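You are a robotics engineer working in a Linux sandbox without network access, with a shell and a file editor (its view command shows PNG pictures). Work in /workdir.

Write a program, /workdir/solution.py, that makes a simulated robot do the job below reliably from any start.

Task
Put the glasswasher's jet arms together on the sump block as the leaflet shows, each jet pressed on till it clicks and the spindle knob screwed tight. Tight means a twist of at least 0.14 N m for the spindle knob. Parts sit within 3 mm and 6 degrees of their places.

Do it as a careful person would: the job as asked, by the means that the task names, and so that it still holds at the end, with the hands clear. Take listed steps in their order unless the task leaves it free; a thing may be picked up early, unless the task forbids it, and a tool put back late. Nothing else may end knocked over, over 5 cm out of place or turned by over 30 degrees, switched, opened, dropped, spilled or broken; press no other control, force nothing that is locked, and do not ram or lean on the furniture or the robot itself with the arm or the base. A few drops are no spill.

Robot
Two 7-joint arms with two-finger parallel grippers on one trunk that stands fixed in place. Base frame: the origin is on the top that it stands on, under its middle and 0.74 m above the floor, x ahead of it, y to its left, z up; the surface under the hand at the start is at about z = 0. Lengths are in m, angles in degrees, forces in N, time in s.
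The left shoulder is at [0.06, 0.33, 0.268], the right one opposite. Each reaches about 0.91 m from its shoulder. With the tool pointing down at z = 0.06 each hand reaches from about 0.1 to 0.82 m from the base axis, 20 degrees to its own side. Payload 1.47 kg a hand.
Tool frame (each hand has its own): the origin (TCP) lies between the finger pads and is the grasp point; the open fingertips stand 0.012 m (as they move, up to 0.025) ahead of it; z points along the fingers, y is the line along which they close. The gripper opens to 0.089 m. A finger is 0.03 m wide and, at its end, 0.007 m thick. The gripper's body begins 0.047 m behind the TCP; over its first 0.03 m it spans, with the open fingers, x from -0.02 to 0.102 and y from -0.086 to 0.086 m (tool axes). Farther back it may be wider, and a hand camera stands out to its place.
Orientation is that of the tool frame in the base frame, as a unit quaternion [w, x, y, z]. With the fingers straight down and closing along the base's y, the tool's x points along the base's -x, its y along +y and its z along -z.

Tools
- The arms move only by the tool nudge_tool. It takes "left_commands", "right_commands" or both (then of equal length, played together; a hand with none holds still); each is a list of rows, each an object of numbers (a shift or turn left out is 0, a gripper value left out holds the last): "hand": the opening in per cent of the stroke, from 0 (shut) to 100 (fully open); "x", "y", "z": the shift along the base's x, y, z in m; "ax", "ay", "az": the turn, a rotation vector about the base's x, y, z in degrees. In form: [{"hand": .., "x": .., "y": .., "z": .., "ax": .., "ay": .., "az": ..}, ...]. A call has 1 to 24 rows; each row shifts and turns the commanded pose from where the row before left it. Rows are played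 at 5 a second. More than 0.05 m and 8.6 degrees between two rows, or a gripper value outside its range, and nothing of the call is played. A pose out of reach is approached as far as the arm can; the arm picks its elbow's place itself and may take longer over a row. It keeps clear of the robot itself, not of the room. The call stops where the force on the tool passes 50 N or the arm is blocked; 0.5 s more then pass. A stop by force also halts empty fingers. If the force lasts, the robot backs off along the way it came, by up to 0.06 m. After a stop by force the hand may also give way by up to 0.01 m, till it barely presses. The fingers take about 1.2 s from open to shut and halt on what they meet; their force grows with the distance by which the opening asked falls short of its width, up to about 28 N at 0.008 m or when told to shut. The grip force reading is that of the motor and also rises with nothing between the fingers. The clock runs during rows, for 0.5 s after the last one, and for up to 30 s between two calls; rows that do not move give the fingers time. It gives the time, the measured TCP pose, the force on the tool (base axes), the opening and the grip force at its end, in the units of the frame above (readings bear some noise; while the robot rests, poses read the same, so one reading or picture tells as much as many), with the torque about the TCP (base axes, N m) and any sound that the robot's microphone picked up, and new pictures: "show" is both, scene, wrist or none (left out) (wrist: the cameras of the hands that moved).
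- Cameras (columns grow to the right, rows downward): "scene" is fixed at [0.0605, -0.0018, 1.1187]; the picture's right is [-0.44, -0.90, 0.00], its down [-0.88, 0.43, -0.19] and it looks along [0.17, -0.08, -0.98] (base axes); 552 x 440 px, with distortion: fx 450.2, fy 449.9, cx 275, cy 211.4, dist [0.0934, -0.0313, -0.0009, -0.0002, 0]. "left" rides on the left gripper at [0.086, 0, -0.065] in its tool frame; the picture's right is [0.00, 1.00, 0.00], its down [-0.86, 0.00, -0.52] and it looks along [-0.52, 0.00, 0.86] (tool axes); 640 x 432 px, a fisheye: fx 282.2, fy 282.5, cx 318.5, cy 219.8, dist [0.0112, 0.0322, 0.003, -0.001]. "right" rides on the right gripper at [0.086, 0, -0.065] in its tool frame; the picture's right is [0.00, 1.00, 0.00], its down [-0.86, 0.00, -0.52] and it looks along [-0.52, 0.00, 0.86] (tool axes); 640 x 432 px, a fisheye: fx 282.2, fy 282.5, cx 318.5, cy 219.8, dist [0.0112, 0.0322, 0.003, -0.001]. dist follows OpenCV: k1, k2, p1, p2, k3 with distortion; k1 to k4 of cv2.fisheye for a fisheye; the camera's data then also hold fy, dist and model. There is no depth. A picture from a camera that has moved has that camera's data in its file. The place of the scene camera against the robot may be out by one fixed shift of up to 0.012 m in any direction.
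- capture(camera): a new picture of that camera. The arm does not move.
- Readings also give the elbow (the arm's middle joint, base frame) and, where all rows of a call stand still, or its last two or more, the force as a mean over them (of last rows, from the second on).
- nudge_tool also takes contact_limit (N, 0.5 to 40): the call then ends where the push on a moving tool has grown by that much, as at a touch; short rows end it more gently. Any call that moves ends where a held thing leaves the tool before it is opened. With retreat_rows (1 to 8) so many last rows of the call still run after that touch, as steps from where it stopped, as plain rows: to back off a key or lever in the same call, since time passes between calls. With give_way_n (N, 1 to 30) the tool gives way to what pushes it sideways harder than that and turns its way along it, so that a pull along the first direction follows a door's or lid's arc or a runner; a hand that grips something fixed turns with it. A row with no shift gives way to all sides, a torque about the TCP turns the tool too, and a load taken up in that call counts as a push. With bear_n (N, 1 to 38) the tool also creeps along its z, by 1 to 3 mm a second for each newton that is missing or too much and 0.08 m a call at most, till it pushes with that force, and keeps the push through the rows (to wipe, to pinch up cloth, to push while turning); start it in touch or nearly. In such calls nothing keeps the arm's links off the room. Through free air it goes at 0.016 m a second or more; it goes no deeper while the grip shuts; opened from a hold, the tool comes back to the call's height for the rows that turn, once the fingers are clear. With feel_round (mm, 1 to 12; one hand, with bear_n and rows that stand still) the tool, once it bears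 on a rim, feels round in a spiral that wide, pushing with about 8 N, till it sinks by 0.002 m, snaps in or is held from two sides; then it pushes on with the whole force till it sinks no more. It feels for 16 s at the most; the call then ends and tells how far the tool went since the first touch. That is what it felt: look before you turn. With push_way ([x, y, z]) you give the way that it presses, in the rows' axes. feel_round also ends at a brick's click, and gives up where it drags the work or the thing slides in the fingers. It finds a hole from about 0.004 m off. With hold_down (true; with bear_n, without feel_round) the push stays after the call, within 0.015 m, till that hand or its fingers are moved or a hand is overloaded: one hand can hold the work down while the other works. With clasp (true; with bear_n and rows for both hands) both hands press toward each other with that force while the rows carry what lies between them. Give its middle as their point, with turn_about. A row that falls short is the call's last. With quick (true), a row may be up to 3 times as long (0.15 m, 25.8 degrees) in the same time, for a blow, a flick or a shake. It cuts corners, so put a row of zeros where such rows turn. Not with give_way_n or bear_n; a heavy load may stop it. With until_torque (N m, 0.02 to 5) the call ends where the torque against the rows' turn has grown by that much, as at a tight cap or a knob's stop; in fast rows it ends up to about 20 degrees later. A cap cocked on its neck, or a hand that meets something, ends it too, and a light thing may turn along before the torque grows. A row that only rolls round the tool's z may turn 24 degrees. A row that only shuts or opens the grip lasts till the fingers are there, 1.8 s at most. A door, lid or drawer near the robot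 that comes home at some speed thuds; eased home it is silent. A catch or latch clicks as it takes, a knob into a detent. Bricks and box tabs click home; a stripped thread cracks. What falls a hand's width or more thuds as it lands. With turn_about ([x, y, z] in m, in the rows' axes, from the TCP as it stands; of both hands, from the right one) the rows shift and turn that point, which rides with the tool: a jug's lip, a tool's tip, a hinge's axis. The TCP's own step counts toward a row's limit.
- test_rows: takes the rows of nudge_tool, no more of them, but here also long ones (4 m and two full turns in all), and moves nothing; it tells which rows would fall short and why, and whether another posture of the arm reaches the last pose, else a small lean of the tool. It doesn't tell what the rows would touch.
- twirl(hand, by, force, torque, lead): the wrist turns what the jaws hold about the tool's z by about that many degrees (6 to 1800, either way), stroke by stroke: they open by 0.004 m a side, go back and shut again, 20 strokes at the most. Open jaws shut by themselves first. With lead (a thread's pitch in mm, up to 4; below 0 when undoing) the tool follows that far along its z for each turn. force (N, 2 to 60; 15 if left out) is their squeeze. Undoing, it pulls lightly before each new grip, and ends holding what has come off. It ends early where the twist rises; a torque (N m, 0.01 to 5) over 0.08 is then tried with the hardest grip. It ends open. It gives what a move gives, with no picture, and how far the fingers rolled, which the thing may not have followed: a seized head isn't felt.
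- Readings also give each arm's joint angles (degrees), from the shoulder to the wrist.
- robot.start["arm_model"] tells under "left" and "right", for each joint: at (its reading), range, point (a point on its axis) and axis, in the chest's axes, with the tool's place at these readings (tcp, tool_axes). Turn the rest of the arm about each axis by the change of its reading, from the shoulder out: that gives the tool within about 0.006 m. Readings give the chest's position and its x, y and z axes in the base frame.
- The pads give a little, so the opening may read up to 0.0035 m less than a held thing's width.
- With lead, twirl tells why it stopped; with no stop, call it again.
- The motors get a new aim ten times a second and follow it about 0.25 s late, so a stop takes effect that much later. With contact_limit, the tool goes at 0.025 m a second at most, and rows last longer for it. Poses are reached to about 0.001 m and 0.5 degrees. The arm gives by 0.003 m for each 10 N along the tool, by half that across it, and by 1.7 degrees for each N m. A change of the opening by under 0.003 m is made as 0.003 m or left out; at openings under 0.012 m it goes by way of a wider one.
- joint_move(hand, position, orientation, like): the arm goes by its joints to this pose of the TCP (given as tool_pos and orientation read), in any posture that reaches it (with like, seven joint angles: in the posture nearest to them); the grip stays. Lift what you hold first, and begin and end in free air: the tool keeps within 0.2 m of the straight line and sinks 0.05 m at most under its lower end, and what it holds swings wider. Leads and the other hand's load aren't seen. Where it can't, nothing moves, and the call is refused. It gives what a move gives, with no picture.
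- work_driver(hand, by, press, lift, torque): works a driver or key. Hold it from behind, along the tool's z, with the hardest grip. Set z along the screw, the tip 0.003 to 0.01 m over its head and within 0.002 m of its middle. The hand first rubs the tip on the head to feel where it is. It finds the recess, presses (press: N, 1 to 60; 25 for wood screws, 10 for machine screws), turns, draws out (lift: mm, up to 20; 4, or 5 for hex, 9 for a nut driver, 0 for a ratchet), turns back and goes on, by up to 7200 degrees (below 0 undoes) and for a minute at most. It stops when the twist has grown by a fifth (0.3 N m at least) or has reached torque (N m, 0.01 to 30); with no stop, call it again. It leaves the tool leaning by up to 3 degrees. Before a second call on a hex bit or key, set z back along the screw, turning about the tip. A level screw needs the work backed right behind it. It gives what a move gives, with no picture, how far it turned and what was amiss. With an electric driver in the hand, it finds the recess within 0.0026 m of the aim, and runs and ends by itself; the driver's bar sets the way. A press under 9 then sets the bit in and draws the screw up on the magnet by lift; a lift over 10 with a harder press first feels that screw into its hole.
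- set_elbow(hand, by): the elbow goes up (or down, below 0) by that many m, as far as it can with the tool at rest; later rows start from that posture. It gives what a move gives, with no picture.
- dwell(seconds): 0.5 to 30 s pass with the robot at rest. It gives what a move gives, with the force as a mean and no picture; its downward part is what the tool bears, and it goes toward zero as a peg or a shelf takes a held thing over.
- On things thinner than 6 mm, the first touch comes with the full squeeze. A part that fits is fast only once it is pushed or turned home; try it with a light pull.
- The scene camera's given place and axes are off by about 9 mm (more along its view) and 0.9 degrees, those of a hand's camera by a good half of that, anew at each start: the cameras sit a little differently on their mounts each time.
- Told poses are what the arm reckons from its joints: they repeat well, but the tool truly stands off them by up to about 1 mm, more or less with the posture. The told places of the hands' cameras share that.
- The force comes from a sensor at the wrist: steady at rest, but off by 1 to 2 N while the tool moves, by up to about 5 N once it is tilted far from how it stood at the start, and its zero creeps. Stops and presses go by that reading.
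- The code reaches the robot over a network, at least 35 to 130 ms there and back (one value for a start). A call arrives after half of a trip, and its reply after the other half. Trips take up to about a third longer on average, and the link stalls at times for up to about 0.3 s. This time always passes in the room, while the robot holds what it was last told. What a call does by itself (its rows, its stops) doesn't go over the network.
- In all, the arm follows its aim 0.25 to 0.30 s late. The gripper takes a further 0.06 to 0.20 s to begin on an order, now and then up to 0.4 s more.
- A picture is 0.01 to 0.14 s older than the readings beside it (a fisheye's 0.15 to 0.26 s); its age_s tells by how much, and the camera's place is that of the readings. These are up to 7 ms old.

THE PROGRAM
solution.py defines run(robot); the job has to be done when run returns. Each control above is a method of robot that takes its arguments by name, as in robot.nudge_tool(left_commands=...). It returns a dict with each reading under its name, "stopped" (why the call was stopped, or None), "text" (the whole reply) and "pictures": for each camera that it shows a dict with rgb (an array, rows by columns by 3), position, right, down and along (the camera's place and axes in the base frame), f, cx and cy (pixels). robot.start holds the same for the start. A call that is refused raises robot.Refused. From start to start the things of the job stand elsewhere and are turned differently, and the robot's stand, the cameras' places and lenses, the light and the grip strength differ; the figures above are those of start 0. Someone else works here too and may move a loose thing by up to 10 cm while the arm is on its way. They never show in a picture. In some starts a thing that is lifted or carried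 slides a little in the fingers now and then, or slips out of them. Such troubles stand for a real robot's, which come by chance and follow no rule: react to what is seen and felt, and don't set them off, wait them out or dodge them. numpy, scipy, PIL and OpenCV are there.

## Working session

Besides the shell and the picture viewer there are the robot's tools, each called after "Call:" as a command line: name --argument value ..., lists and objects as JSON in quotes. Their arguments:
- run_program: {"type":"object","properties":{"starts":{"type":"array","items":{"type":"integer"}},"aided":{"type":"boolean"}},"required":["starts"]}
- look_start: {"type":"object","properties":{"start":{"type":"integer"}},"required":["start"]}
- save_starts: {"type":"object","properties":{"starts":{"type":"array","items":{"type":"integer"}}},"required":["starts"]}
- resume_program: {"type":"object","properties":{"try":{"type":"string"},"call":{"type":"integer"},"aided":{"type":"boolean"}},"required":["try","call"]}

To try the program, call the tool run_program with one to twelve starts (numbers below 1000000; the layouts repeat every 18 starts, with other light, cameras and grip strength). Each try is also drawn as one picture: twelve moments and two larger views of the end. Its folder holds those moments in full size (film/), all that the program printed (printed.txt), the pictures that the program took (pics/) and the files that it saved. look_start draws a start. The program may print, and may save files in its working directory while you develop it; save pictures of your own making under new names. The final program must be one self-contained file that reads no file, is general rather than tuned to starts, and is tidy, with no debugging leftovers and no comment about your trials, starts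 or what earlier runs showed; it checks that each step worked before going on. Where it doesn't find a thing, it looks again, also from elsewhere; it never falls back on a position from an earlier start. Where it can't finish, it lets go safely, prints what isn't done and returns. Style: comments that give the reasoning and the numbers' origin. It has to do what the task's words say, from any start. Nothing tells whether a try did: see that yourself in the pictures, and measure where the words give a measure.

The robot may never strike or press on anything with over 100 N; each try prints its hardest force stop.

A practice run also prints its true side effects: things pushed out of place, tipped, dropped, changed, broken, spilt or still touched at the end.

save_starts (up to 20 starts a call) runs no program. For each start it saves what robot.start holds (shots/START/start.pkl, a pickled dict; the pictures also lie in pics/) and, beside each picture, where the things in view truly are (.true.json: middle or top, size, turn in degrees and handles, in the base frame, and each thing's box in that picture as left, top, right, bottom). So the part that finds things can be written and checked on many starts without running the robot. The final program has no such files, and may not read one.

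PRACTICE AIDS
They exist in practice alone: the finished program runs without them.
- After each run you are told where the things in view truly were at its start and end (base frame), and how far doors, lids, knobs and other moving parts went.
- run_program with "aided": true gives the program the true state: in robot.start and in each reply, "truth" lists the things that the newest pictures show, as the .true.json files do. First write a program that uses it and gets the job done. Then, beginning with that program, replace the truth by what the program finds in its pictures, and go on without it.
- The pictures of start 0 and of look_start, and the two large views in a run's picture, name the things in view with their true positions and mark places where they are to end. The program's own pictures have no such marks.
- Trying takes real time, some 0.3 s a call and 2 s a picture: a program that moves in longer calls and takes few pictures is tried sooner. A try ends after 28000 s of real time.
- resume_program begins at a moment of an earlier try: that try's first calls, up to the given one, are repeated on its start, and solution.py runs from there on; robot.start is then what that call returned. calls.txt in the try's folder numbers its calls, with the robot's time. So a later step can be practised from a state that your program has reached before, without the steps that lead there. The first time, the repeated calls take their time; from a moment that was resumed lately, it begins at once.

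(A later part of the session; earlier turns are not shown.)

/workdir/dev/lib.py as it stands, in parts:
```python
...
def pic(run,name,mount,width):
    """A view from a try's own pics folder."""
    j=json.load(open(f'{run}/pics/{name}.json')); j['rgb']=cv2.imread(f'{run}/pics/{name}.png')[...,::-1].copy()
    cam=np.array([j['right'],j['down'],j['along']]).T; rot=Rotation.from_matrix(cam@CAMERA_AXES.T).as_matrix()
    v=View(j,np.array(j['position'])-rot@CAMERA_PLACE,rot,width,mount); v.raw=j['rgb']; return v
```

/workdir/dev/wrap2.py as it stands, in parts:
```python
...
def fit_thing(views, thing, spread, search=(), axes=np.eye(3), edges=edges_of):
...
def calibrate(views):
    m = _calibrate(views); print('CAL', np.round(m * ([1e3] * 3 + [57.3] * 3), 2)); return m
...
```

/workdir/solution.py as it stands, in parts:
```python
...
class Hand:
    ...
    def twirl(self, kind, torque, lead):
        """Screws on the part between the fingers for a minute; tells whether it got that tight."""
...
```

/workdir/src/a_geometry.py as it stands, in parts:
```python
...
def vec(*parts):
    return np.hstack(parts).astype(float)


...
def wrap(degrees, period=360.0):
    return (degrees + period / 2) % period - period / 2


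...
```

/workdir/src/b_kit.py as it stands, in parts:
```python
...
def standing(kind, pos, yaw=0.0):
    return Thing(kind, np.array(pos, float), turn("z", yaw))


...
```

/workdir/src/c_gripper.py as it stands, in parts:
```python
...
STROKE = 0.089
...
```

```bash
cd /workdir; cat > dev/block_track.py <<'E'
# Fits the block in every hand picture of a plain-build try.
import sys,os
exec(open('/workdir/dev/lib.py').read())
run=sys.argv[1]; x0,y0=float(sys.argv[2]),float(sys.argv[3]); yaw0=float(sys.argv[4]) if len(sys.argv)>4 else -90
names=sorted(os.path.basename(f)[:-4] for f in glob.glob(run+'/pics/*.png') if 'scene' not in f and not os.path.basename(f).startswith('000'))
mounts={}
for h in ('left','right'):
    first=[n for n in names if n.endswith(h)][:4]
    vs=[pic(run,n,np.zeros(6),STROKE*o) for n,o in zip(first,(1,.55,.25,1))]
    mounts[h]=calibrate(vs)
for n in names:
    h=n.split('_')[1]
    v=pic(run,n,mounts[h],0.04)
    b=standing("block",vec(x0,y0,0),yaw0)
    if np.linalg.norm(v.pos[:2]-b.pos[:2])>0.2: continue
    t,w=fit_thing([v],b,(0.003,0.003,0,0,0,2),((0,0.006,0.001),(5,3,0.5)))
    if w>0.35: print(n,'dx %.1f dy %.1f dyaw %.2f w %.2f'%((t.pos[0]-x0)*1e3,(t.pos[1]-y0)*1e3,wrap(t.yaw-yaw0),w))
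E
(python dev/block_track.py runs/064_start201 0.325 -0.1675 > dev/bt201.txt 2>&1 &  python dev/block_track.py runs/064_start200 0.325 -0.1675 > dev/bt200.txt 2>&1; wait); paste dev/bt201.txt dev/bt200.txt
```

```text
042_right dx 0.6 dy -0.5 dyaw 0.05 w 0.77	042_right dx 1.4 dy -0.6 dyaw 0.01 w 0.79
055_right dx -0.4 dy -0.9 dyaw -0.04 w 0.89	066_right dx 1.1 dy -1.9 dyaw -0.21 w 0.72
066_right dx 0.6 dy -1.1 dyaw 0.09 w 0.72	088_left dx -1.1 dy -1.1 dyaw -0.11 w 0.91
069_right dx 0.5 dy -1.1 dyaw -0.02 w 0.46	099_left dx -1.2 dy -2.5 dyaw -0.18 w 0.69
076_right dx -0.1 dy -1.0 dyaw 0.04 w 0.59	103_left dx -0.6 dy -1.4 dyaw -0.03 w 0.56
084_right dx -0.1 dy -0.1 dyaw 0.23 w 0.71	111_left dx -1.7 dy -1.8 dyaw -0.14 w 0.76
095_right dx 0.0 dy -1.0 dyaw 0.38 w 0.75	136_right dx 0.5 dy -0.6 dyaw -0.35 w 0.67
098_right dx -0.2 dy -0.6 dyaw 0.31 w 0.54	143_right dx 0.4 dy -0.9 dyaw -0.25 w 0.65
105_right dx -0.4 dy -0.4 dyaw 0.17 w 0.70	154_left dx -1.7 dy -1.9 dyaw -0.39 w 0.63
126_right dx 0.2 dy -0.5 dyaw -0.17 w 0.65	193_left dx -1.3 dy -1.4 dyaw -0.38 w 0.51
133_right dx 0.2 dy -0.3 dyaw 0.07 w 0.66	214_right dx -0.4 dy -0.5 dyaw -0.11 w 0.55
163_left dx -0.5 dy -0.1 dyaw -0.04 w 0.42	218_right dx 0.1 dy -0.4 dyaw 0.35 w 0.48
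220_right dx 0.8 dy -1.0 dyaw 0.16 w 0.53	229_right dx 0.3 dy -0.2 dyaw 0.03 w 0.36
242_right dx -0.5 dy -0.7 dyaw 0.17 w 0.47	238_right dx -0.3 dy -0.5 dyaw -0.14 w 0.54
246_right dx -0.3 dy 0.2 dyaw 0.29 w 0.50	241_right dx -0.0 dy -0.3 dyaw 0.08 w 0.40
258_right dx -0.4 dy 0.4 dyaw -0.01 w 0.40	269_right dx -0.7 dy 0.0 dyaw -0.50 w 0.56
265_right dx -0.5 dy -0.4 dyaw -0.77 w 0.44	273_right dx -0.3 dy -0.0 dyaw 0.11 w 0.40
269_right dx -0.3 dy 0.2 dyaw 0.22 w 0.44	300_right dx -0.2 dy -0.5 dyaw -0.36 w 0.48
296_right dx 0.3 dy -0.9 dyaw -0.26 w 0.49	305_right dx 0.3 dy -0.3 dyaw -0.49 w 0.52
300_right dx 0.0 dy -0.1 dyaw 0.04 w 0.37	316_right dx 0.1 dy -0.5 dyaw 0.11 w 0.50
331_right dx 0.7 dy -0.6 dyaw -0.03 w 0.54	324_right dx -0.3 dy -0.0 dyaw -0.13 w 0.53
335_right dx -0.5 dy 0.4 dyaw 0.38 w 0.56	328_right dx 0.1 dy -0.5 dyaw -0.68 w 0.59
356_right dx -0.3 dy -0.5 dyaw 0.78 w 0.41	358_left dx -1.4 dy -0.7 dyaw -0.21 w 0.48
359_right dx -0.5 dy 0.2 dyaw 0.37 w 0.56	382_left dx -1.3 dy -1.3 dyaw 0.04 w 0.49
381_left dx 0.5 dy -1.3 dyaw 0.07 w 0.60	406_right dx -0.2 dy -0.2 dyaw -0.06 w 0.38
391_left dx -0.7 dy 0.1 dyaw -0.89 w 0.49	416_right dx -0.1 dy -0.5 dyaw -0.26 w 0.42
395_left dx -0.7 dy 0.1 dyaw -0.04 w 0.41	420_right dx 0.1 dy -0.2 dyaw -0.30 w 0.46
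434_right dx -0.2 dy -0.6 dyaw -0.33 w 0.45	439_right dx -0.8 dy -0.3 dyaw -0.13 w 0.54
438_right dx 0.0 dy -0.1 dyaw -0.15 w 0.43	472_left dx -0.7 dy -0.9 dyaw -0.24 w 0.43
449_right dx -0.3 dy -0.3 dyaw 0.02 w 0.44	508_right dx 0.5 dy -0.3 dyaw -0.27 w 0.58
457_right dx -0.4 dy -0.6 dyaw 1.12 w 0.51	514_right dx 0.5 dy -0.6 dyaw 0.02 w 0.52
460_right dx -0.5 dy -0.2 dyaw 0.19 w 0.38	525_left dx -1.0 dy -1.3 dyaw -0.11 w 0.53
481_left dx 0.1 dy -0.2 dyaw 0.17 w 0.37	586_right dx 0.8 dy -0.8 dyaw -0.13 w 0.54
491_left dx 0.2 dy -0.4 dyaw 1.10 w 0.44	609_right dx 0.6 dy -0.4 dyaw -0.08 w 0.55
495_left dx -0.7 dy -1.3 dyaw -0.07 w 0.48	637_right dx 1.1 dy -0.3 dyaw -0.21 w 0.56
507_left dx -0.8 dy -0.5 dyaw -0.01 w 0.41	642_right dx -0.1 dy -0.5 dyaw -0.23 w 0.43
516_left dx -0.4 dy -0.9 dyaw -0.86 w 0.55	662_right dx 0.2 dy 0.2 dyaw -0.13 w 0.50
551_right dx 0.3 dy -0.2 dyaw 0.01 w 0.54	665_right dx 0.3 dy -0.5 dyaw -0.01 w 0.45
557_right dx 0.1 dy -0.5 dyaw 0.15 w 0.50	700_right dx 0.6 dy -0.9 dyaw 0.02 w 0.42
578_left dx -0.1 dy 0.2 dyaw -0.32 w 0.41	706_right dx 0.4 dy -0.6 dyaw -0.41 w 0.45
586_left dx 0.0 dy -0.1 dyaw 0.05 w 0.47	724_right dx 0.4 dy -0.6 dyaw -0.38 w 0.52
608_right dx -0.1 dy -0.6 dyaw 0.16 w 0.55	764_right dx -1.4 dy -0.3 dyaw 1.00 w 0.49
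637_right dx 0.4 dy 0.5 dyaw 0.22 w 0.45	767_right dx -1.7 dy -0.6 dyaw 1.09 w 0.50
641_right dx 0.3 dy -0.2 dyaw 0.25 w 0.47	776_right dx -1.2 dy -0.4 dyaw 1.19 w 0.49
654_right dx 0.7 dy -0.1 dyaw 0.37 w 0.50	
662_right dx 0.1 dy -0.4 dyaw 0.30 w 0.45	
665_right dx 0.5 dy -0.3 dyaw 0.34 w 0.52	
696_right dx 0.3 dy -0.4 dyaw -0.18 w 0.48	
703_right dx 0.5 dy -0.4 dyaw 0.24 w 0.47	
722_right dx 0.3 dy -0.3 dyaw 0.02 w 0.47	
768_left dx -3.9 dy 1.5 dyaw 1.25 w 0.43	
781_left dx -4.0 dy 1.5 dyaw 1.39 w 0.42	
789_right dx -3.5 dy -0.3 dyaw 1.92 w 0.46	
792_right dx -3.4 dy -0.2 dyaw 1.86 w 0.46	
799_right dx -3.4 dy -0.6 dyaw 1.97 w 0.49	
802_right dx -3.8 dy -0.1 dyaw 1.98 w 0.43	
812_right dx -3.2 dy -0.5 dyaw 1.99 w 0.49	
```

```bash
cd /workdir; sed -n 655,705p runs/064_start201/calls.txt | tr '\n' ';'; echo; echo; sed -n 660,705p runs/064_start200/calls.txt | tr '\n' ';'; echo; ls runs/064_start201/pics/*.png | tail -16 | xargs -n1 basename | tr '\n' ' '; echo;  ls runs/064_start200/pics/*.png | tail -12 | xargs -n1 basename | tr '\n' ' '; echo; sed -n '/def ways_to_twirl/,/^    def ways_to_tamp/p' solution.py | head -40; sed -n '/    def straddle/,/^    def /p' solution.py; sed -n '/    def lower/,/^    def /p' solution.py; grep -n "^KNOB" -A2 solution.py
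cat > dev/peek_truth.py <<'E'
def run(robot):
    r = robot.start
    print("STOPPED:", r["stopped"])
    for s in ("left", "right"):
        print(s, r[s+"_tool_pos"], r[s+"_orientation"], "F", r[s+"_contact_force"], "T", r[s+"_torque"], "w", r[s+"_width"], r[s+"_joint angles"])
    print(r["text"][-330:])
E
```

```text
655 776.3 s nudge_tool;656 776.4 s test_rows;657 778.0 s nudge_tool;658 778.8 s nudge_tool;659 778.9 s capture;660 780.3 s test_rows;661 781.3 s nudge_tool;662 782.6 s nudge_tool;663 783.9 s nudge_tool;664 785.9 s nudge_tool;665 787.6 s joint_move;666 789.3 s joint_move;667 789.4 s test_rows;668 789.5 s test_rows;669 790.8 s nudge_tool;670 791.6 s nudge_tool;671 791.6 s capture;672 792.7 s nudge_tool;673 793.9 s nudge_tool;674 811.0 s nudge_tool;675 812.0 s nudge_tool;676 813.0 s nudge_tool;677 814.1 s joint_move;678 815.0 s nudge_tool;679 815.1 s test_rows;680 816.1 s nudge_tool;681 816.9 s nudge_tool;682 817.0 s capture;683 818.1 s nudge_tool;684 819.7 s nudge_tool;685 884.1 s twirl;686 884.9 s nudge_tool;687 948.9 s twirl;688 949.7 s nudge_tool;689 975.0 s twirl;690 975.8 s nudge_tool;691 977.2 s nudge_tool;692 979.8 s nudge_tool;693 981.0 s nudge_tool;694 984.0 s joint_move;695 986.3 s joint_move;696 989.3 s joint_move;697 990.6 s nudge_tool;698 990.6 s test_rows;699 991.4 s nudge_tool;700 991.5 s capture;701 993.1 s nudge_tool;702 993.9 s nudge_tool;703 994.0 s capture;704 994.9 s nudge_tool;705 996.9 s nudge_tool;

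660 772.8 s test_rows;661 774.5 s nudge_tool;662 775.3 s nudge_tool;663 775.4 s capture;664 777.0 s test_rows;665 778.0 s nudge_tool;666 779.4 s nudge_tool;667 780.6 s nudge_tool;668 782.7 s nudge_tool;669 784.7 s joint_move;670 784.8 s test_rows;671 784.9 s test_rows;672 786.2 s nudge_tool;673 787.0 s nudge_tool;674 787.1 s capture;675 788.1 s nudge_tool;676 789.4 s nudge_tool;677 803.4 s nudge_tool;678 804.6 s nudge_tool;679 805.8 s nudge_tool;680 806.9 s joint_move;681 807.7 s nudge_tool;682 807.8 s test_rows;683 808.9 s nudge_tool;684 809.7 s nudge_tool;685 809.8 s capture;686 810.9 s nudge_tool;687 812.5 s nudge_tool;688 877.7 s twirl;689 878.5 s nudge_tool;690 940.6 s twirl;691 941.4 s nudge_tool;692 966.4 s twirl;693 967.4 s nudge_tool;694 969.1 s nudge_tool;695 971.8 s nudge_tool;696 973.0 s nudge_tool;697 976.2 s joint_move;698 979.4 s joint_move;699 981.8 s joint_move;700 983.0 s nudge_tool;701 983.1 s test_rows;702 984.0 s nudge_tool;703 984.1 s capture;704 987.3 s joint_move;705 989.6 s joint_move;
684_right.png 696_right.png 703_right.png 710_right.png 722_right.png 734_right.png 754_left.png 757_left.png 768_left.png 771_left.png 781_left.png 789_right.png 792_right.png 799_right.png 802_right.png 812_right.png 
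662_right.png 665_right.png 689_right.png 700_right.png 706_right.png 712_right.png 724_right.png 735_right.png 755_left.png 764_right.png 767_right.png 776_right.png 
    def ways_to_twirl(self, step):
        for hand in self.handiest(self.block.pos):
            yield from self.ways_to_seat(step, hand, load_of(step.kind, 0))

    def ways_to_straddle(self, step):
        """Ways down with a finger on either side of a mounted arm's end, where it ought to be."""
        kind, hub, yaw = step.kind, self.seat(step).pos, self.block.yaw + step.yaw
        along = kind.reach - 0.03
        off = along * math.radians(abs(self.turned[step]))
        opening = min(kind.width_at(along) + 2 * (off + 0.01), STROKE)
        ends = [standing(kind, hub + along * heading(way), way) for way in (yaw, yaw + 180)]
        for hand, end, lean in sorted(product(self.hands, ends, FITTING_LEANS),
                                      key=lambda entry: strain(entry[0], entry[1].pos, entry[2])):
            # With the camera facing the hub, the picture shows the whole arm and the block.
            poses = [(*grip_pose(end, end.yaw + 180, lean), 0), (*grip_pose(end, end.yaw, lean), 5)]
            yield from approaches(hand, poses, opening, self.obstacles(hand, step=step))

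    def ways_to_set_down(self, hand, lean, holds):
        """Ways to free places where the load can be righted or taken with one of the `holds`."""
        load, kind, obstacles = hand.load, hand.load.kind, self.obstacles(hand)
        low = obstacles[obstacles[:, 2] < 0.2]
        places = np.mgrid[0.12:0.6:0.03, -0.6:0.6:0.03, 0:1].reshape(3, -1).T
        room = np.array([(np.hypot(*(low[:, :2] - place[:2]).T) - low[:, 3]).min() for place in places])
        # The jet arms will sweep 0.14 m round the spindle; a hand needs 5 cm more to come down.
        room = np.minimum(room, np.linalg.norm(places - self.block.pos, axis=1) - 0.15)
        effort = strain(hand, places) + np.min([strain(taker, places, lean) for taker, lean in holds], 0)
        for index in np.argsort(0.2 * effort - np.minimum(room, 0.08))[:60]:
            place = places[index]
            if room[index] < kind.radius + 0.015 or covers(self.leaflet, place):
                continue
            poses = [(*landing_pose(load, hand.width, place, yaw, lean), 0) for yaw in range(0, 360, 15)]
            for way in approaches(hand, poses, hand.width + 0.011, obstacles, 0.006):
                part = settled(Thing(kind, place, way.rot @ load.rot))
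                onward = ((ways for _, ways, _ in self.plans_to_right(part)) if part.fallen
                          else (self.ways_to_pick(part, *hold) for hold in holds))
                if clearance(obstacles, way.pos, way.rot, load_box(load)) > 0.02 and any(map(any, onward)):
                    yield way
                    break

    def in_the_way(self, step):
    def straddle(self, pos, rot, kind):
        """Goes down with a finger on either side of a part."""
        if not self.try_move(pos, rot, contact_limit=5) and self.pos[2] > pos[2] + 0.002:
            raise Trouble(f"the fingers met something beside the {kind.name}")

    def lower(self, depth, force, step=0.04):
    def lower(self, depth, force, step=0.04):
        """Goes straight down by `depth`, or till it meets that force."""
        return self.try_move(self.aim[0] - depth * UP, step=step, contact_limit=force)

    def press_home(self, depth, force):
125:KNOB = Round("spindle knob", 1, "black", ((7.7, 0.2), (7.7, 5.2), (14.3, 5.2), (14.3, 14.8)), 0.0042,
126-             0.002, (90, 180))
127-BLUE_JET = Round("blue jet", 6, "blue", ((8.85, 0.4), (8.85, 11.6), (4, 17.1)), 0.0014, 0.002,
```

```bash
cd /workdir; cat > dev/tw1.py <<'E'
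def show(r, tag, s="right"):
    print(tag, r["time_s"], r[s+"_tool_pos"], r[s+"_orientation"], "F", r[s+"_contact_force"], "T", r[s+"_torque"], "w", r[s+"_width"], r[s+"_joint angles"], r["stopped"], r.get("fingers rolled"), r.get("strokes"))
def truth(robot):
    t = robot.capture(camera="right")["truth"]
    print("   ", [(x["name"][:7], x.get("centre"), x.get("turn", x.get("turned"))) for x in t if "jet" not in x["name"]])
def run(robot):
    show(robot.start, "start")
    t = robot.capture(camera="right")["truth"]
    print(t[0])
    truth(robot)
    for k in range(9):
        r = robot.twirl(hand="right", by=360, force=20, torque=0.24, lead=1.25)
        show(r, k)
        truth(robot)
        if "torque asked" in str(r["stopped"]):
            break
E
cp dev/tw1.py solution.py
```

```text
(no output)
```

Call:
resume_program --try "064_start201" --call 684 --aided true

```text
start 201: the program ran to its end; ended at 994 s after 14 calls; force stops 0; side effects: none; picture: runs/065_start201/film.png
truly, at the start (base frame, m): filter middle [0.273, -0.347, 0.025], turned 36.0 degrees; overflow pipe middle [0.426, -0.184, 0.026], turned 178.0 degrees; slip ring middle [0.289, 0.123, 0.005], turned 45.0 degrees; slip ring middle [0.259, 0.248, 0.005], turned -16.0 degrees; wash arm middle [0.47, 0.264, 0.014], turned -115.0 degrees; spacer middle [0.396, -0.359, 0.011], turned 140.0 degrees; rinse arm middle [0.351, 0.246, 0.011], turned -91.0 degrees; blue jet middle [0.378, 0.048, 0.009], turned -155.0 degrees; blue jet middle [0.128, -0.006, 0.009], turned -165.0 degrees; blue jet middle [0.165, -0.138, 0.009], turned -117.0 degrees; blue jet middle [0.218, -0.249, 0.009], turned -29.0 degrees; blue jet middle [0.106, 0.14, 0.009], turned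 26.0 degrees; blue jet middle [0.219, -0.009, 0.009], turned 75.0 degrees; red jet middle [0.122, -0.064, 0.009], turned -109.0 degrees; red jet middle [0.343, -0.415, 0.009], turned 112.0 degrees; spindle knob middle [0.291, -0.532, 0.008], turned -66.0 degrees
truly, at the end (base frame, m): filter middle [0.324, -0.235, 0.033], turned -13.0 degrees; overflow pipe middle [0.32, -0.1, 0.034], turned 101.0 degrees; slip ring middle [0.322, -0.167, 0.071], turned 11.0 degrees; slip ring middle [0.322, -0.167, 0.136], turned 179.0 degrees; wash arm middle [0.322, -0.167, 0.089], turned 80.0 degrees; spacer middle [0.322, -0.167, 0.106], turned 163.0 degrees; rinse arm middle [0.322, -0.167, 0.128], turned 15.0 degrees; blue jet middle [0.313, -0.214, 0.104], turned -137.0 degrees; blue jet middle [0.307, -0.25, 0.104], turned -165.0 degrees; blue jet middle [0.337, -0.084, 0.104], turned 112.0 degrees; blue jet middle [0.343, -0.049, 0.104], turned 154.0 degrees; blue jet middle [0.3, -0.285, 0.104], turned 130.0 degrees; blue jet middle [0.33, -0.12, 0.104], turned 94.0 degrees; red jet middle [0.225, -0.192, 0.14], turned -177.0 degrees; red jet middle [0.418, -0.141, 0.14], turned 147.0 degrees; spindle knob middle [0.321, -0.167, 0.149], turned 21.0 degrees
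6, 41.8, 152.3, 28.3, 60.5, 158.6] None 360.0 3
    [('filter', [0.324, -0.235, 0.033], None), ('overflo', [0.32, -0.1, 0.034], None), ('slip ri', [0.322, -0.167, 0.071], None), ('slip ri', [0.321, -0.167, 0.136], None), ('wash ar', [0.322, -0.167, 0.089], None), ('spacer', [0.322, -0.167, 0.106], None), ('rinse a', [0.322, -0.167, 0.128], None), ('spindle', [0.321, -0.167, 0.154], None)]
2 897.7 [0.3214, -0.1675, 0.1677] [0.003, -0.255, 0.967, 0.004] F [0.5, 0.0, 0.9] T [0.02, 0.03, -0.01] w 0.0421 [-12.6, -37.9, 42.1, 152.7, 28.9, 60.3, 158.2] None 360.0 3
    [('filter', [0.324, -0.235, 0.033], None), ('overflo', [0.32, -0.1, 0.034], None), ('slip ri', [0.322, -0.167, 0.071], None), ('slip ri', [0.321, -0.167, 0.136], None), ('wash ar', [0.322, -0.167, 0.089], None), ('spacer', [0.322, -0.167, 0.106], None), ('rinse a', [0.322, -0.167, 0.128], None), ('spindle', [0.321, -0.167, 0.152], None)]
3 926.5 [0.322, -0.1674, 0.1659] [0.002, -0.255, 0.967, 0.002] F [0.7, 0.0, 0.8] T [0.02, 0.08, -0.01] w 0.0421 [-13.0, -37.8, 42.7, 152.7, 28.9, 60.0, 158.2] None 360.0 3
    [('filter', [0.324, -0.235, 0.033], None), ('overflo', [0.32, -0.1, 0.034], None), ('slip ri', [0.322, -0.167, 0.071], None), ('slip ri', [0.321, -0.167, 0.136], None), ('wash ar', [0.322, -0.167, 0.089], None), ('spacer', [0.322, -0.167, 0.106], None), ('rinse a', [0.322, -0.167, 0.128], None), ('spindle', [0.321, -0.167, 0.151], None)]
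4 955.7 [0.322, -0.1671, 0.1651] [0.002, -0.256, 0.967, -0.002] F [0.2, 0.0, 1.1] T [0.02, 0.0, 0.0] w 0.0421 [-13.2, -37.8, 43.3, 152.6, 28.7, 59.9, 158.4] None 360.0 3
    [('filter', [0.324, -0.235, 0.033], None), ('overflo', [0.32, -0.1, 0.034], None), ('slip ri', [0.322, -0.167, 0.071], None), ('slip ri', [0.322, -0.167, 0.136], None), ('wash ar', [0.322, -0.167, 0.089], None), ('spacer', [0.322, -0.167, 0.106], None), ('rinse a', [0.321, -0.167, 0.128], None), ('spindle', [0.321, -0.167, 0.15], None)]
5 994.2 [0.3218, -0.1674, 0.1655] [-0.001, 0.748, -0.663, 0.005] F [0.5, 0.1, 0.7] T [0.01, 0.04, -0.01] w 0.0421 [0.3, -32.4, 30.9, 153.5, 18.8, 56.2, 99.5] the twist at the wrist rose to the torque asked for 335.0 4
    [('filter', [0.324, -0.235, 0.033], None), ('overflo', [0.32, -0.1, 0.034], None), ('slip ri', [0.322, -0.167, 0.071], None), ('slip ri', [0.322, -0.167, 0.136], None), ('wash ar', [0.322, -0.167, 0.089], None), ('spacer', [0.322, -0.167, 0.106], None), ('rinse a', [0.322, -0.167, 0.128], None), ('spindle', [0.321, -0.167, 0.149], None)]
```

```bash
cd /workdir; cp dev/final_v2.py solution.py
```

```text
(no output)
```

```bash
cd /workdir; head -8 runs/065_start201/printed.txt; sed -n '/    def sink/,/^    def /p' solution.py; sed -n '/    def slip_on_spindle/,/^    def /p' solution.py;  sed -n '/    def bring(/,/^    def /p' solution.py; sed -n '/    def bring_near(/,/^    def /p' solution.py; sed -n '/    def let_go(/,/^    def /p' solution.py; sed -n 1077,1160p solution.py
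```

```text
start 819.7 [0.3219, -0.1669, 0.1714] [0.001, 0.966, 0.257, 0.0] F [0.5, -0.1, 0.8] T [0.04, 0.05, -0.01] w 0.0387 [31.5, -28.3, 0.4, 153.2, 0.1, 55.1, 2.1] None None None
{'name': 'filter', 'centre': [0.324, -0.235, 0.033], 'size': [0.05, 0.05, 0.05], 'yaw': -13.0, 'tilt': 0, 'foot_top_z': [0.008, 0.058]}
    [('filter', [0.324, -0.235, 0.033], None), ('overflo', [0.32, -0.1, 0.034], None), ('slip ri', [0.322, -0.167, 0.071], None), ('slip ri', [0.321, -0.167, 0.136], None), ('wash ar', [0.322, -0.167, 0.089], None), ('spacer', [0.322, -0.167, 0.106], None), ('rinse a', [0.322, -0.167, 0.128], None), ('spindle', [0.321, -0.167, 0.156], None)]
0 840.0 [0.3215, -0.1673, 0.1705] [-0.001, -0.255, 0.967, 0.002] F [0.4, 0.3, 0.8] T [-0.03, 0.02, -0.01] w 0.0421 [-12.2, -37.4, 41.5, 152.1, 27.7, 60.9, 159.0] None 360.0 3
    [('filter', [0.324, -0.235, 0.033], None), ('overflo', [0.32, -0.1, 0.034], None), ('slip ri', [0.322, -0.167, 0.071], None), ('slip ri', [0.321, -0.167, 0.136], None), ('wash ar', [0.322, -0.167, 0.089], None), ('spacer', [0.322, -0.167, 0.106], None), ('rinse a', [0.322, -0.167, 0.128], None), ('spindle', [0.321, -0.167, 0.155], None)]
1 868.8 [0.3221, -0.1671, 0.1689] [0.002, -0.256, 0.967, 0.004] F [0.2, 0.0, 1.0] T [0.01, -0.01, -0.01] w 0.0421 [-12.4, -37.6, 41.8, 152.3, 28.3, 60.5, 158.6] None 360.0 3
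    [('filter', [0.324, -0.235, 0.033], None), ('overflo', [0.32, -0.1, 0.034], None), ('slip ri', [0.322, -0.167, 0.071], None), ('slip ri', [0.321, -0.167, 0.136], None), ('wash ar', [0.322, -0.167, 0.089], None), ('spacer', [0.322, -0.167, 0.106], None), ('rinse a', [0.322, -0.167, 0.128], None), ('spindle', [0.321, -0.167, 0.154], None)]
2 897.7 [0.3214, -0.1675, 0.1677] [0.003, -0.255, 0.967, 0.004] F [0.5, 0.0, 0.9] T [0.02, 0.03, -0.01] w 0.0421 [-12.6, -37.9, 42.1, 152.7, 28.9, 60.3, 158.2] None 360.0 3
    def sink(self, hand, level):
        """Lowers the load till its foot is on `level`, feeling for the way where it catches."""
        start = hand.pos
        for _ in range(4):
            hand.lower(hand.held().pos[2] - level + 0.001, 4)
            if hand.held().pos[2] > level + 0.003:
                hand.play([{}] * 3, bear_n=10, feel_round=3, push_way=[0, 0, -1])
            # The hole is never that far from where it was seen: the load has slipped off instead.
            if apart(hand.pos, start) > 0.006:
                break
            if hand.held().pos[2] < level + 0.003:
                return
        raise Trouble(f"the {hand.load.kind.name} does not go in")

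    def put_in_well(self, hand, step):
    def slip_on_spindle(self, hand, step):
        scene, is_arm = self.scene, isinstance(step.kind, JetArm)
        # The load would hide the spindle, so it is first held ahead of it or, if long, beside it.
        self.bring_near(hand, step, vec(scene.block.pos[:2], step.entry + 0.02),
                        [(0.02, 0)] * (not is_arm) + [(0.02, 0.035), (0.02, -0.035)])
        block, worth = self.measure_block(self.check_load(hand, hand.look()), spindle_edges, 0.004)
        if worth < 0.4:
            raise Trouble("the spindle is not where it was")
        scene.block, yaw = block, hand.held().yaw
        if is_arm:
            yaw += wrap(scene.seat(step).yaw - yaw, 180)
        self.bring(hand, step, vec(block.pos[:2], step.entry + 0.005), yaw)
        self.sink(hand, step.release)
        # The part has half a millimetre of play, so it tells the spindle's place better than a look.
        scene.block.pos = hand.held().pos * (1, 1, 0)

    def tighten(self, step):
    def bring(self, hand, step, pos, yaw=None):
        hand.move(*self.pose_for(hand, step, pos, yaw))

    def bring_near(self, hand, step, pos, offsets):
    def bring_near(self, hand, step, pos, offsets):
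        """Takes the load off a place by the first offset, ahead and to the left, that has room."""
        obstacles, boxes = self.scene.obstacles(hand), gripper_boxes(hand.width)
        for offset in offsets:
            pose = self.pose_for(hand, step, pos + turn("z", yaw_of(hand.rot)) @ vec(offset, 0))
            if clearance(obstacles, *pose, boxes) > 0.005 and hand.reaches(pose):
                return hand.move(*pose)
        return self.bring(hand, step, pos)

    def sink(self, hand, level):
    def let_go(self, hand):
        part, hand.load = hand.held(), None
        hand.set_opening(hand.width + 0.011)
        return part

    def set_down(self, hand, lean, holds):
class Hand:
    """An arm with its gripper and camera."""

    def __init__(self, robot, side):
        self.robot, self.side = robot, side
        self.arm = Kinematics(robot.start, side)
        self.mount = np.zeros(6)
        self.load = None        # what it holds, as a Thing in the tool frame
        self.lean = 0           # the lean with which it took that
        self.girth = 0.0        # the opening at which it holds that
        self.heard = ""
        self.note(robot.start)
        self.aim = self.pos, self.rot       # the commanded pose, to which rows are added

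    def note(self, reply):
        self.reply = reply
        self.pos = np.array(reply[self.side + "_tool_pos"])
        w, x, y, z = reply[self.side + "_orientation"]
        self.rot = Rotation.from_quat([x, y, z, w]).as_matrix()
        self.width = reply[self.side + "_width"]
        self.force = np.array(reply[self.side + "_contact_force"])
        self.joints = np.radians(reply[self.side + "_joint angles"])
        self.heard += str(reply.get("heard", ""))
        return reply

    def check_grip(self):
        if self.load and self.width < self.girth - 0.003:
            name, self.girth = self.load.kind.name, self.width
            # On a thing the grip reads 20 N or more; fingers that are still closing read next to none.
            if self.width > 0.003 and self.reply[self.side + "_grasp_force"] > 10:
                raise Trouble(f"the {name} has slid in the fingers")
            self.load = None
            raise Trouble(f"the {name} is no longer between the fingers")

    def play(self, rows, **options):
        """Plays rows; tells whether they ran to their end."""
        for first in range(0, len(rows), 24):
            commands = {self.side + "_commands": rows[first:first + 24]}
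            reply = self.note(self.robot.nudge_tool(**commands, **options))
            stopped = reply["stopped"] or "out of reach" in reply["text"]
            if stopped or "bear_n" in options:
                self.aim = self.pos, self.rot
            self.check_grip()
            if stopped:
                return False
        return True

    def rows(self, *poses, step=0.04):
        """Rows in straight lines through the poses, within the limits of 0.05 m and 8.6 degrees."""
        rows, here = [], self.aim
        for pos, rot in poses:
            shift = pos - here[0]
            spin = Rotation.from_matrix(rot @ here[1].T).as_rotvec(degrees=True)
            count = math.ceil(max(np.linalg.norm(shift) / step, np.linalg.norm(spin) / 8, 1e-6))
            rows += [dict(zip(("x", "y", "z", "ax", "ay", "az"),
                              (vec(shift, spin) / count).tolist()))] * count
            here = pos, rot
        return rows

    def reaches(self, *poses):
        """Whether the robot itself would follow straight lines through the poses."""
        rows = self.rows(*poses)[:24]
        return "fall short" not in self.robot.test_rows(**{self.side + "_commands": rows})["text"]

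    def try_move(self, pos, rot=None, step=0.04, **options):
        pose = pos, self.aim[1] if rot is None else rot
        rows = self.rows(pose, step=step)
        self.aim = pose
        return self.play(rows, **options)

    def move(self, pos, rot=None):
        if not self.try_move(pos, rot) and np.linalg.norm(self.pos - pos) > 0.003:
            raise HeldUp(f"the {self.side} hand was held up on its way")

    def straddle(self, pos, rot, kind):
        """Goes down with a finger on either side of a part."""
        if not self.try_move(pos, rot, contact_limit=5) and self.pos[2] > pos[2] + 0.002:
            raise Trouble(f"the fingers met something beside the {kind.name}")

    def lower(self, depth, force, step=0.04):
        """Goes straight down by `depth`, or till it meets that force."""
        return self.try_move(self.aim[0] - depth * UP, step=step, contact_limit=force)

    def press_home(self, depth, force):
```

```bash
cd /workdir; python - <<'E'
import glob
for d in sorted(glob.glob('runs/06[24]_start*'))+sorted(glob.glob('runs/056_start*')):
    L=[l.split() for l in open(d+'/calls.txt')]
    out=[]
    for a,b in zip(L,L[1:]):
        dt=float(b[1])-float(a[1])
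        if b[3]=='nudge_tool' and dt>6.0: out.append(f'{b[0]}:{dt:.0f}s')
    tw=[l[0] for l in L if l[3]=='twirl']
    print(d[5:],out,'twirl',tw[:1])
E
cat > dev/tw2.py <<'E'
def run(robot):
    r = robot.start; s = "right"
    print(r["time_s"], r[s+"_tool_pos"], r[s+"_orientation"], "F", r[s+"_contact_force"], "T", r[s+"_torque"], "w", r[s+"_width"], r["stopped"])
    t = robot.capture(camera="right")["truth"]
    for x in t:
        if "jet" not in x["name"]: print("   ", x["name"], x["centre"], x["yaw"], x["tilt"])
E
cp dev/tw2.py solution.py
```

```text
062_start187 [] twirl ['661']
062_start188 ['721:6s'] twirl ['732']
062_start189 ['449:8s', '451:7s', '453:7s', '455:7s', '576:7s', '716:10s'] twirl ['727']
062_start190 [] twirl ['820']
062_start191 ['554:20s'] twirl ['733']
062_start192 [] twirl ['659']
062_start193 ['171:8s'] twirl ['916']
062_start194 ['447:8s'] twirl ['613']
062_start195 ['60:14s'] twirl ['750']
062_start196 ['582:14s', '834:8s'] twirl ['870']
064_start197 ['110:9s'] twirl ['755']
064_start198 ['851:6s'] twirl ['862']
064_start199 ['600:10s'] twirl ['782']
064_start200 ['88:17s', '677:14s'] twirl ['688']
064_start201 ['534:19s', '674:17s'] twirl ['685']
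064_start202 ['60:20s'] twirl ['700']
064_start203 [] twirl ['735']
064_start204 [] twirl ['650']
056_start151 [] twirl ['894']
056_start152 ['788:18s'] twirl ['799']
056_start153 ['85:8s', '674:18s'] twirl ['685']
056_start154 ['638:8s'] twirl ['880']
056_start155 ['478:7s'] twirl ['724']
056_start156 ['157:9s'] twirl ['728']
056_start157 ['493:9s'] twirl ['618']
056_start158 [] twirl []
056_start159 ['612:7s', '772:8s'] twirl ['783']
056_start168 ['86:17s', '464:8s'] twirl ['683']
```

Call:
resume_program --try "064_start201" --call 673 --aided true

```text
start 201: the program ran to its end; ended at 794 s after 1 calls; force stops 0; side effects: sa nut is still touched; picture: runs/066_start201/film.png
truly, at the start (base frame, m): filter middle [0.273, -0.347, 0.025], turned 36.0 degrees; overflow pipe middle [0.426, -0.184, 0.026], turned 178.0 degrees; slip ring middle [0.289, 0.123, 0.005], turned 45.0 degrees; slip ring middle [0.259, 0.248, 0.005], turned -16.0 degrees; wash arm middle [0.47, 0.264, 0.014], turned -115.0 degrees; spacer middle [0.396, -0.359, 0.011], turned 140.0 degrees; rinse arm middle [0.351, 0.246, 0.011], turned -91.0 degrees; blue jet middle [0.378, 0.048, 0.009], turned -155.0 degrees; blue jet middle [0.128, -0.006, 0.009], turned -165.0 degrees; blue jet middle [0.165, -0.138, 0.009], turned -117.0 degrees; blue jet middle [0.218, -0.249, 0.009], turned -29.0 degrees; blue jet middle [0.106, 0.14, 0.009], turned 26.0 degrees; blue jet middle [0.219, -0.009, 0.009], turned 75.0 degrees; red jet middle [0.122, -0.064, 0.009], turned -109.0 degrees; red jet middle [0.343, -0.415, 0.009], turned 112.0 degrees; spindle knob middle [0.291, -0.532, 0.008], turned -66.0 degrees
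truly, at the end (base frame, m): filter middle [0.326, -0.235, 0.033], turned -15.0 degrees; overflow pipe middle [0.326, -0.1, 0.034], turned 99.0 degrees; slip ring middle [0.325, -0.167, 0.071], turned 14.0 degrees; slip ring middle [0.325, -0.168, 0.136], turned -75.0 degrees; wash arm middle [0.325, -0.168, 0.089], turned 85.0 degrees; spacer middle [0.325, -0.168, 0.106], turned -177.0 degrees; rinse arm middle [0.325, -0.167, 0.128], turned 1.0 degrees; blue jet middle [0.321, -0.216, 0.104], turned -132.0 degrees; blue jet middle [0.317, -0.252, 0.104], turned -160.0 degrees; blue jet middle [0.333, -0.084, 0.104], turned 117.0 degrees; blue jet middle [0.337, -0.048, 0.104], turned 158.0 degrees; blue jet middle [0.314, -0.287, 0.104], turned 134.0 degrees; blue jet middle [0.33, -0.12, 0.104], turned 98.0 degrees; red jet middle [0.225, -0.169, 0.14], turned 169.0 degrees; red jet middle [0.425, -0.166, 0.14], turned 133.0 degrees; spindle knob middle [0.326, -0.168, 0.163], turned 13.0 degrees
793.9 [0.3259, -0.1682, 0.1817] [0.001, 0.965, 0.261, 0.001] F [0.3, 0.2, 0.5] T [0.0, 0.05, -0.01] w 0.0281 stopped in row 1 (right hand): the force on the tool changed by as much as was asked; the commanded pose now lies on the row's line, as far along as the tool got
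    filter [0.326, -0.235, 0.033] -15.0 0
    overflow pipe [0.326, -0.1, 0.034] 99.0 0
    slip ring [0.325, -0.167, 0.071] 14.0 0
    slip ring [0.325, -0.168, 0.136] -75.0 0
    wash arm [0.325, -0.168, 0.089] 85.0 0
    spacer [0.325, -0.168, 0.106] -177.0 0
    rinse arm [0.325, -0.167, 0.128] 1.0 0
    spindle knob [0.326, -0.168, 0.163] 13.0 0
```

```bash
cd /workdir; cp dev/final_v2.py solution.py
```

```text
(no output)
```

```bash
cd /workdir; cat > dev/tw3.py <<'E'
import numpy as np, math
def run(robot):
    r = robot.start; s = "right"
    p0 = np.array(r[s+"_tool_pos"]); aim = p0.copy()
    def go(to, **o):
        nonlocal aim
        d = to - aim
        r = robot.nudge_tool(right_commands=[dict(x=float(d[0]), y=float(d[1]), z=float(d[2]))], **o)
        aim = np.array(r[s+"_tool_pos"]) if r["stopped"] else to.copy()
        return r
    top = p0 + (0, 0, 0.004)
    for rad in (0.0, 0.0008, 0.0013):
        for a in range(0, 360, 60) if rad else (0,):
            off = rad * np.array([math.cos(math.radians(a)), math.sin(math.radians(a)), 0])
            go(np.array([aim[0], aim[1], top[2]]))
            r1 = go(top + off)
            r = go(top + off - (0, 0, 0.011), contact_limit=4)
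            print(rad, a, "over", np.round((np.array(r1[s+"_tool_pos"]) - p0) * 1e3, 1), "end", np.round((np.array(r[s+"_tool_pos"]) - p0) * 1e3, 1), r[s+"_contact_force"], bool(r["stopped"]), r["time_s"])
    t = robot.capture(camera="right")["truth"]
    for x in t:
        if "jet" not in x["name"]: print("   ", x["name"], x["centre"], x["yaw"], x["tilt"])
E
cp dev/tw3.py solution.py; sed -n 1480,1527p dev/final_v2.py; sed -n '/    def put_in_well/,/^    def /p' dev/final_v2.py; grep -n "yaws\b\|note_yaw\|check_block" dev/final_v2.py
```

```text
class Step:
    """One part to be fitted, `x` along the thing that takes it and with its foot on `level`."""
    kind: object
    x: float
    level: float
    yaw: float = 0.0        # against the block
    arm: "Step" = None      # for a jet, the step that mounts its arm

    @property
    def entry(self):
        """The height at which its foot first meets what takes it."""
        if self.arm:
            return self.level + NIPPLE_HEIGHT
        return BLOCK_TOP if self.kind in WELLS else SPINDLE_TOP

    @property
    def release(self):
        """The height of its foot when it is let go.

        Below 0.088 the gripper's body would land on the spindle, so from there a part slides down.
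        Under a jet, its arm rocks over the rim of the part below, 15 mm from the spindle.
        """
        if self.arm:
            return self.level - (abs(self.x) - 0.015) * math.tan(math.radians(self.arm.kind.play))
        if self.kind is KNOB:
            return THREAD_START
        return self.level if self.x else max(self.level, 0.088)


def jet_steps(kind, arm):
    return [Step(kind, side * x, arm.level + arm.kind.height, arm=arm)
            for x in arm.kind.nipples for side in (1, -1)]


# Each level on the spindle is the one below plus the height of the part on it.
WASH = Step(WASH_ARM, 0, 0.075)
RINSE = Step(RINSE_ARM, 0, 0.117, yaw=90)
STEPS = [Step(PIPE, WELLS[PIPE][0], WELL_FLOOR), Step(FILTER, WELLS[FILTER][0], WELL_FLOOR),
         Step(RING, 0, BOSS_TOP), WASH, *jet_steps(BLUE_JET, WASH), Step(SPACER, 0, 0.095),
         RINSE, *jet_steps(RED_JET, RINSE), Step(RING, 0, 0.131), Step(KNOB, 0, 0.141)]

# A lean lets a hand reach nearer to its shoulder or farther from it. At 33 and -60 degrees its
# body all but touches the bench. Parts are fitted with a slight one wherever that will do.
LEANS = (0, 8, -8, 15, -15, 22, -22, 28, 33, -45, -55)
FITTING_LEANS = LEANS[:5]
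STEEPEST = -60


    def put_in_well(self, hand, step):
        scene = self.scene
        self.check_block(self.check_load(hand, hand.look()))
        self.bring(hand, step, vec(scene.seat(step).pos[:2], step.entry + 0.02))
        block, worth = self.measure_block(self.check_load(hand, hand.look()))
        if worth > 0.25:
            scene.block = block
        self.bring(hand, step, vec(scene.seat(step).pos[:2], step.entry + 0.005))
        self.sink(hand, step.level)

    def slip_on_spindle(self, hand, step):
675:def best_match(layers, pattern, radius, yaws):
683:    for yaw in yaws:
891:def rests(part, tilt, yaws):
892:    """The part at rest with this tilt and its middle where it is, in each of the yaws if that matters."""
893:    for yaw in yaws if tilt % 180 else (part.yaw,):
1541:        self.yaws = []          # the block's, as each look has shown it
1559:    def note_yaw(self, yaw):
1561:        self.yaws.append(self.yaws[0] + wrap(yaw - self.yaws[0]))
1562:        self.block.rot = turn("z", np.median(self.yaws))
1601:        self.block, self.leaflet, self.yaws = block, leaflet, self.yaws if stays else [block.yaw]
1632:        yaws = range(0, 360, 10) if any_yaw else part.yaw + askew + vec(180, 0)
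1635:            poses = [(*grip_pose(spot, yaw, lean, stretched), 0) for yaw in yaws]
1917:    def check_block(self, view):
1922:        self.scene.note_yaw(block.yaw)
2044:        self.check_block(self.check_load(hand, hand.look()))
2124:        self.check_block(view)
2230:            self.check_block(view)
```

Call:
resume_program --try "064_start201" --call 673 --aided true

```text
start 201: the program ran to its end; ended at 831 s after 40 calls; force stops 0; side effects: sa nut is still touched; picture: runs/067_start201/film.png
truly, at the start (base frame, m): filter middle [0.273, -0.347, 0.025], turned 36.0 degrees; overflow pipe middle [0.426, -0.184, 0.026], turned 178.0 degrees; slip ring middle [0.289, 0.123, 0.005], turned 45.0 degrees; slip ring middle [0.259, 0.248, 0.005], turned -16.0 degrees; wash arm middle [0.47, 0.264, 0.014], turned -115.0 degrees; spacer middle [0.396, -0.359, 0.011], turned 140.0 degrees; rinse arm middle [0.351, 0.246, 0.011], turned -91.0 degrees; blue jet middle [0.378, 0.048, 0.009], turned -155.0 degrees; blue jet middle [0.128, -0.006, 0.009], turned -165.0 degrees; blue jet middle [0.165, -0.138, 0.009], turned -117.0 degrees; blue jet middle [0.218, -0.249, 0.009], turned -29.0 degrees; blue jet middle [0.106, 0.14, 0.009], turned 26.0 degrees; blue jet middle [0.219, -0.009, 0.009], turned 75.0 degrees; red jet middle [0.122, -0.064, 0.009], turned -109.0 degrees; red jet middle [0.343, -0.415, 0.009], turned 112.0 degrees; spindle knob middle [0.291, -0.532, 0.008], turned -66.0 degrees
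truly, at the end (base frame, m): filter middle [0.325, -0.236, 0.033], turned -14.0 degrees; overflow pipe middle [0.324, -0.101, 0.034], turned 100.0 degrees; slip ring middle [0.324, -0.168, 0.136], turned -75.0 degrees; wash arm middle [0.324, -0.169, 0.089], turned 85.0 degrees; spacer middle [0.324, -0.168, 0.106], turned -176.0 degrees; rinse arm middle [0.324, -0.168, 0.128], turned 1.0 degrees; blue jet middle [0.319, -0.216, 0.104], turned -131.0 degrees; blue jet middle [0.316, -0.252, 0.104], turned -160.0 degrees; blue jet middle [0.331, -0.085, 0.104], turned 118.0 degrees; blue jet middle [0.334, -0.049, 0.104], turned 159.0 degrees; blue jet middle [0.313, -0.288, 0.104], turned 135.0 degrees; blue jet middle [0.328, -0.121, 0.104], turned 99.0 degrees; red jet middle [0.224, -0.17, 0.14], turned 170.0 degrees; red jet middle [0.423, -0.166, 0.14], turned 133.0 degrees; spindle knob middle [0.327, -0.169, 0.164], turned 13.0 degrees; sump block middle [0.323, -0.168, 0.078], turned -90.0 degrees
0.0 0 over [-0.2  0.   4.2] end [-0.8  0.3 -6.2] [0.6, 0.4, 1.0] True 797.0
0.0008 0 over [ 1.4 -0.5  3.3] end [ 1.4 -1.   0.9] [0.2, 0.1, 1.2] True 799.9
0.0008 60 over [0.2 1.4 4.2] end [0.7 1.6 0.9] [0.6, -0.2, 1.1] True 802.7
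0.0008 120 over [-0.8 -0.3  3.7] end [-1.3  0.2  0.5] [0.0, -0.3, 1.1] True 805.5
0.0008 180 over [-0.5 -0.3  4. ] end [0.4 0.3 0.8] [0.4, -0.1, 1.3] True 808.3
0.0008 240 over [-0.8 -1.1  4. ] end [-1.1 -0.8  0.7] [-0.2, 0.2, 1.2] True 811.1
0.0008 300 over [ 0.  -0.9  4.1] end [ 0.4 -1.1  0.7] [0.4, 0.0, 1.7] True 813.9
0.0013 0 over [ 1.  -0.4  3.7] end [1.6 0.1 0.7] [0.7, 0.1, 1.6] True 816.7
0.0013 60 over [-0.1  1.6  3.3] end [0.2 1.2 0.5] [0.5, -0.3, 1.4] True 819.5
0.0013 120 over [-0.5  0.8  3.7] end [-0.4  0.9  0.5] [0.6, 0.1, 1.2] True 822.4
0.0013 180 over [-1.1  0.1  4. ] end [-1.9  0.7 -0.1] [0.3, -0.1, 1.0] True 825.2
0.0013 240 over [-0.9 -1.5  3.7] end [-0.5 -1.5  0.4] [0.3, 0.5, 1.5] True 827.9
0.0013 300 over [ 0.4 -0.7  3.7] end [ 1.3 -1.4  0.5] [0.7, 0.1, 1.3] True 830.8
    filter [0.325, -0.236, 0.033] -14.0 0
    overflow pipe [0.324, -0.101, 0.034] 100.0 0
    slip ring [0.324, -0.168, 0.136] -75.0 0
    wash arm [0.324, -0.169, 0.089] 85.0 0
    spacer [0.324, -0.168, 0.106] -176.0 0
    rinse arm [0.324, -0.168, 0.128] 1.0 0
    spindle knob [0.327, -0.169, 0.164] 13.0 2
    sump block [0.323, -0.168, 0.078] -90.0 0
```

```bash
cd /workdir; cp dev/final_v2.py solution.py; cat runs/067_start201/printed.txt
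```

```text
0.0 0 over [-0.2  0.   4.2] end [-0.8  0.3 -6.2] [0.6, 0.4, 1.0] True 797.0
0.0008 0 over [ 1.4 -0.5  3.3] end [ 1.4 -1.   0.9] [0.2, 0.1, 1.2] True 799.9
0.0008 60 over [0.2 1.4 4.2] end [0.7 1.6 0.9] [0.6, -0.2, 1.1] True 802.7
0.0008 120 over [-0.8 -0.3  3.7] end [-1.3  0.2  0.5] [0.0, -0.3, 1.1] True 805.5
0.0008 180 over [-0.5 -0.3  4. ] end [0.4 0.3 0.8] [0.4, -0.1, 1.3] True 808.3
0.0008 240 over [-0.8 -1.1  4. ] end [-1.1 -0.8  0.7] [-0.2, 0.2, 1.2] True 811.1
0.0008 300 over [ 0.  -0.9  4.1] end [ 0.4 -1.1  0.7] [0.4, 0.0, 1.7] True 813.9
0.0013 0 over [ 1.  -0.4  3.7] end [1.6 0.1 0.7] [0.7, 0.1, 1.6] True 816.7
0.0013 60 over [-0.1  1.6  3.3] end [0.2 1.2 0.5] [0.5, -0.3, 1.4] True 819.5
0.0013 120 over [-0.5  0.8  3.7] end [-0.4  0.9  0.5] [0.6, 0.1, 1.2] True 822.4
0.0013 180 over [-1.1  0.1  4. ] end [-1.9  0.7 -0.1] [0.3, -0.1, 1.0] True 825.2
0.0013 240 over [-0.9 -1.5  3.7] end [-0.5 -1.5  0.4] [0.3, 0.5, 1.5] True 827.9
0.0013 300 over [ 0.4 -0.7  3.7] end [ 1.3 -1.4  0.5] [0.7, 0.1, 1.3] True 830.8
    filter [0.325, -0.236, 0.033] -14.0 0
    overflow pipe [0.324, -0.101, 0.034] 100.0 0
    slip ring [0.324, -0.168, 0.136] -75.0 0
    wash arm [0.324, -0.169, 0.089] 85.0 0
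    spacer [0.324, -0.168, 0.106] -176.0 0
    rinse arm [0.324, -0.168, 0.128] 1.0 0
    spindle knob [0.327, -0.169, 0.164] 13.0 2
    sump block [0.323, -0.168, 0.078] -90.0 0
```

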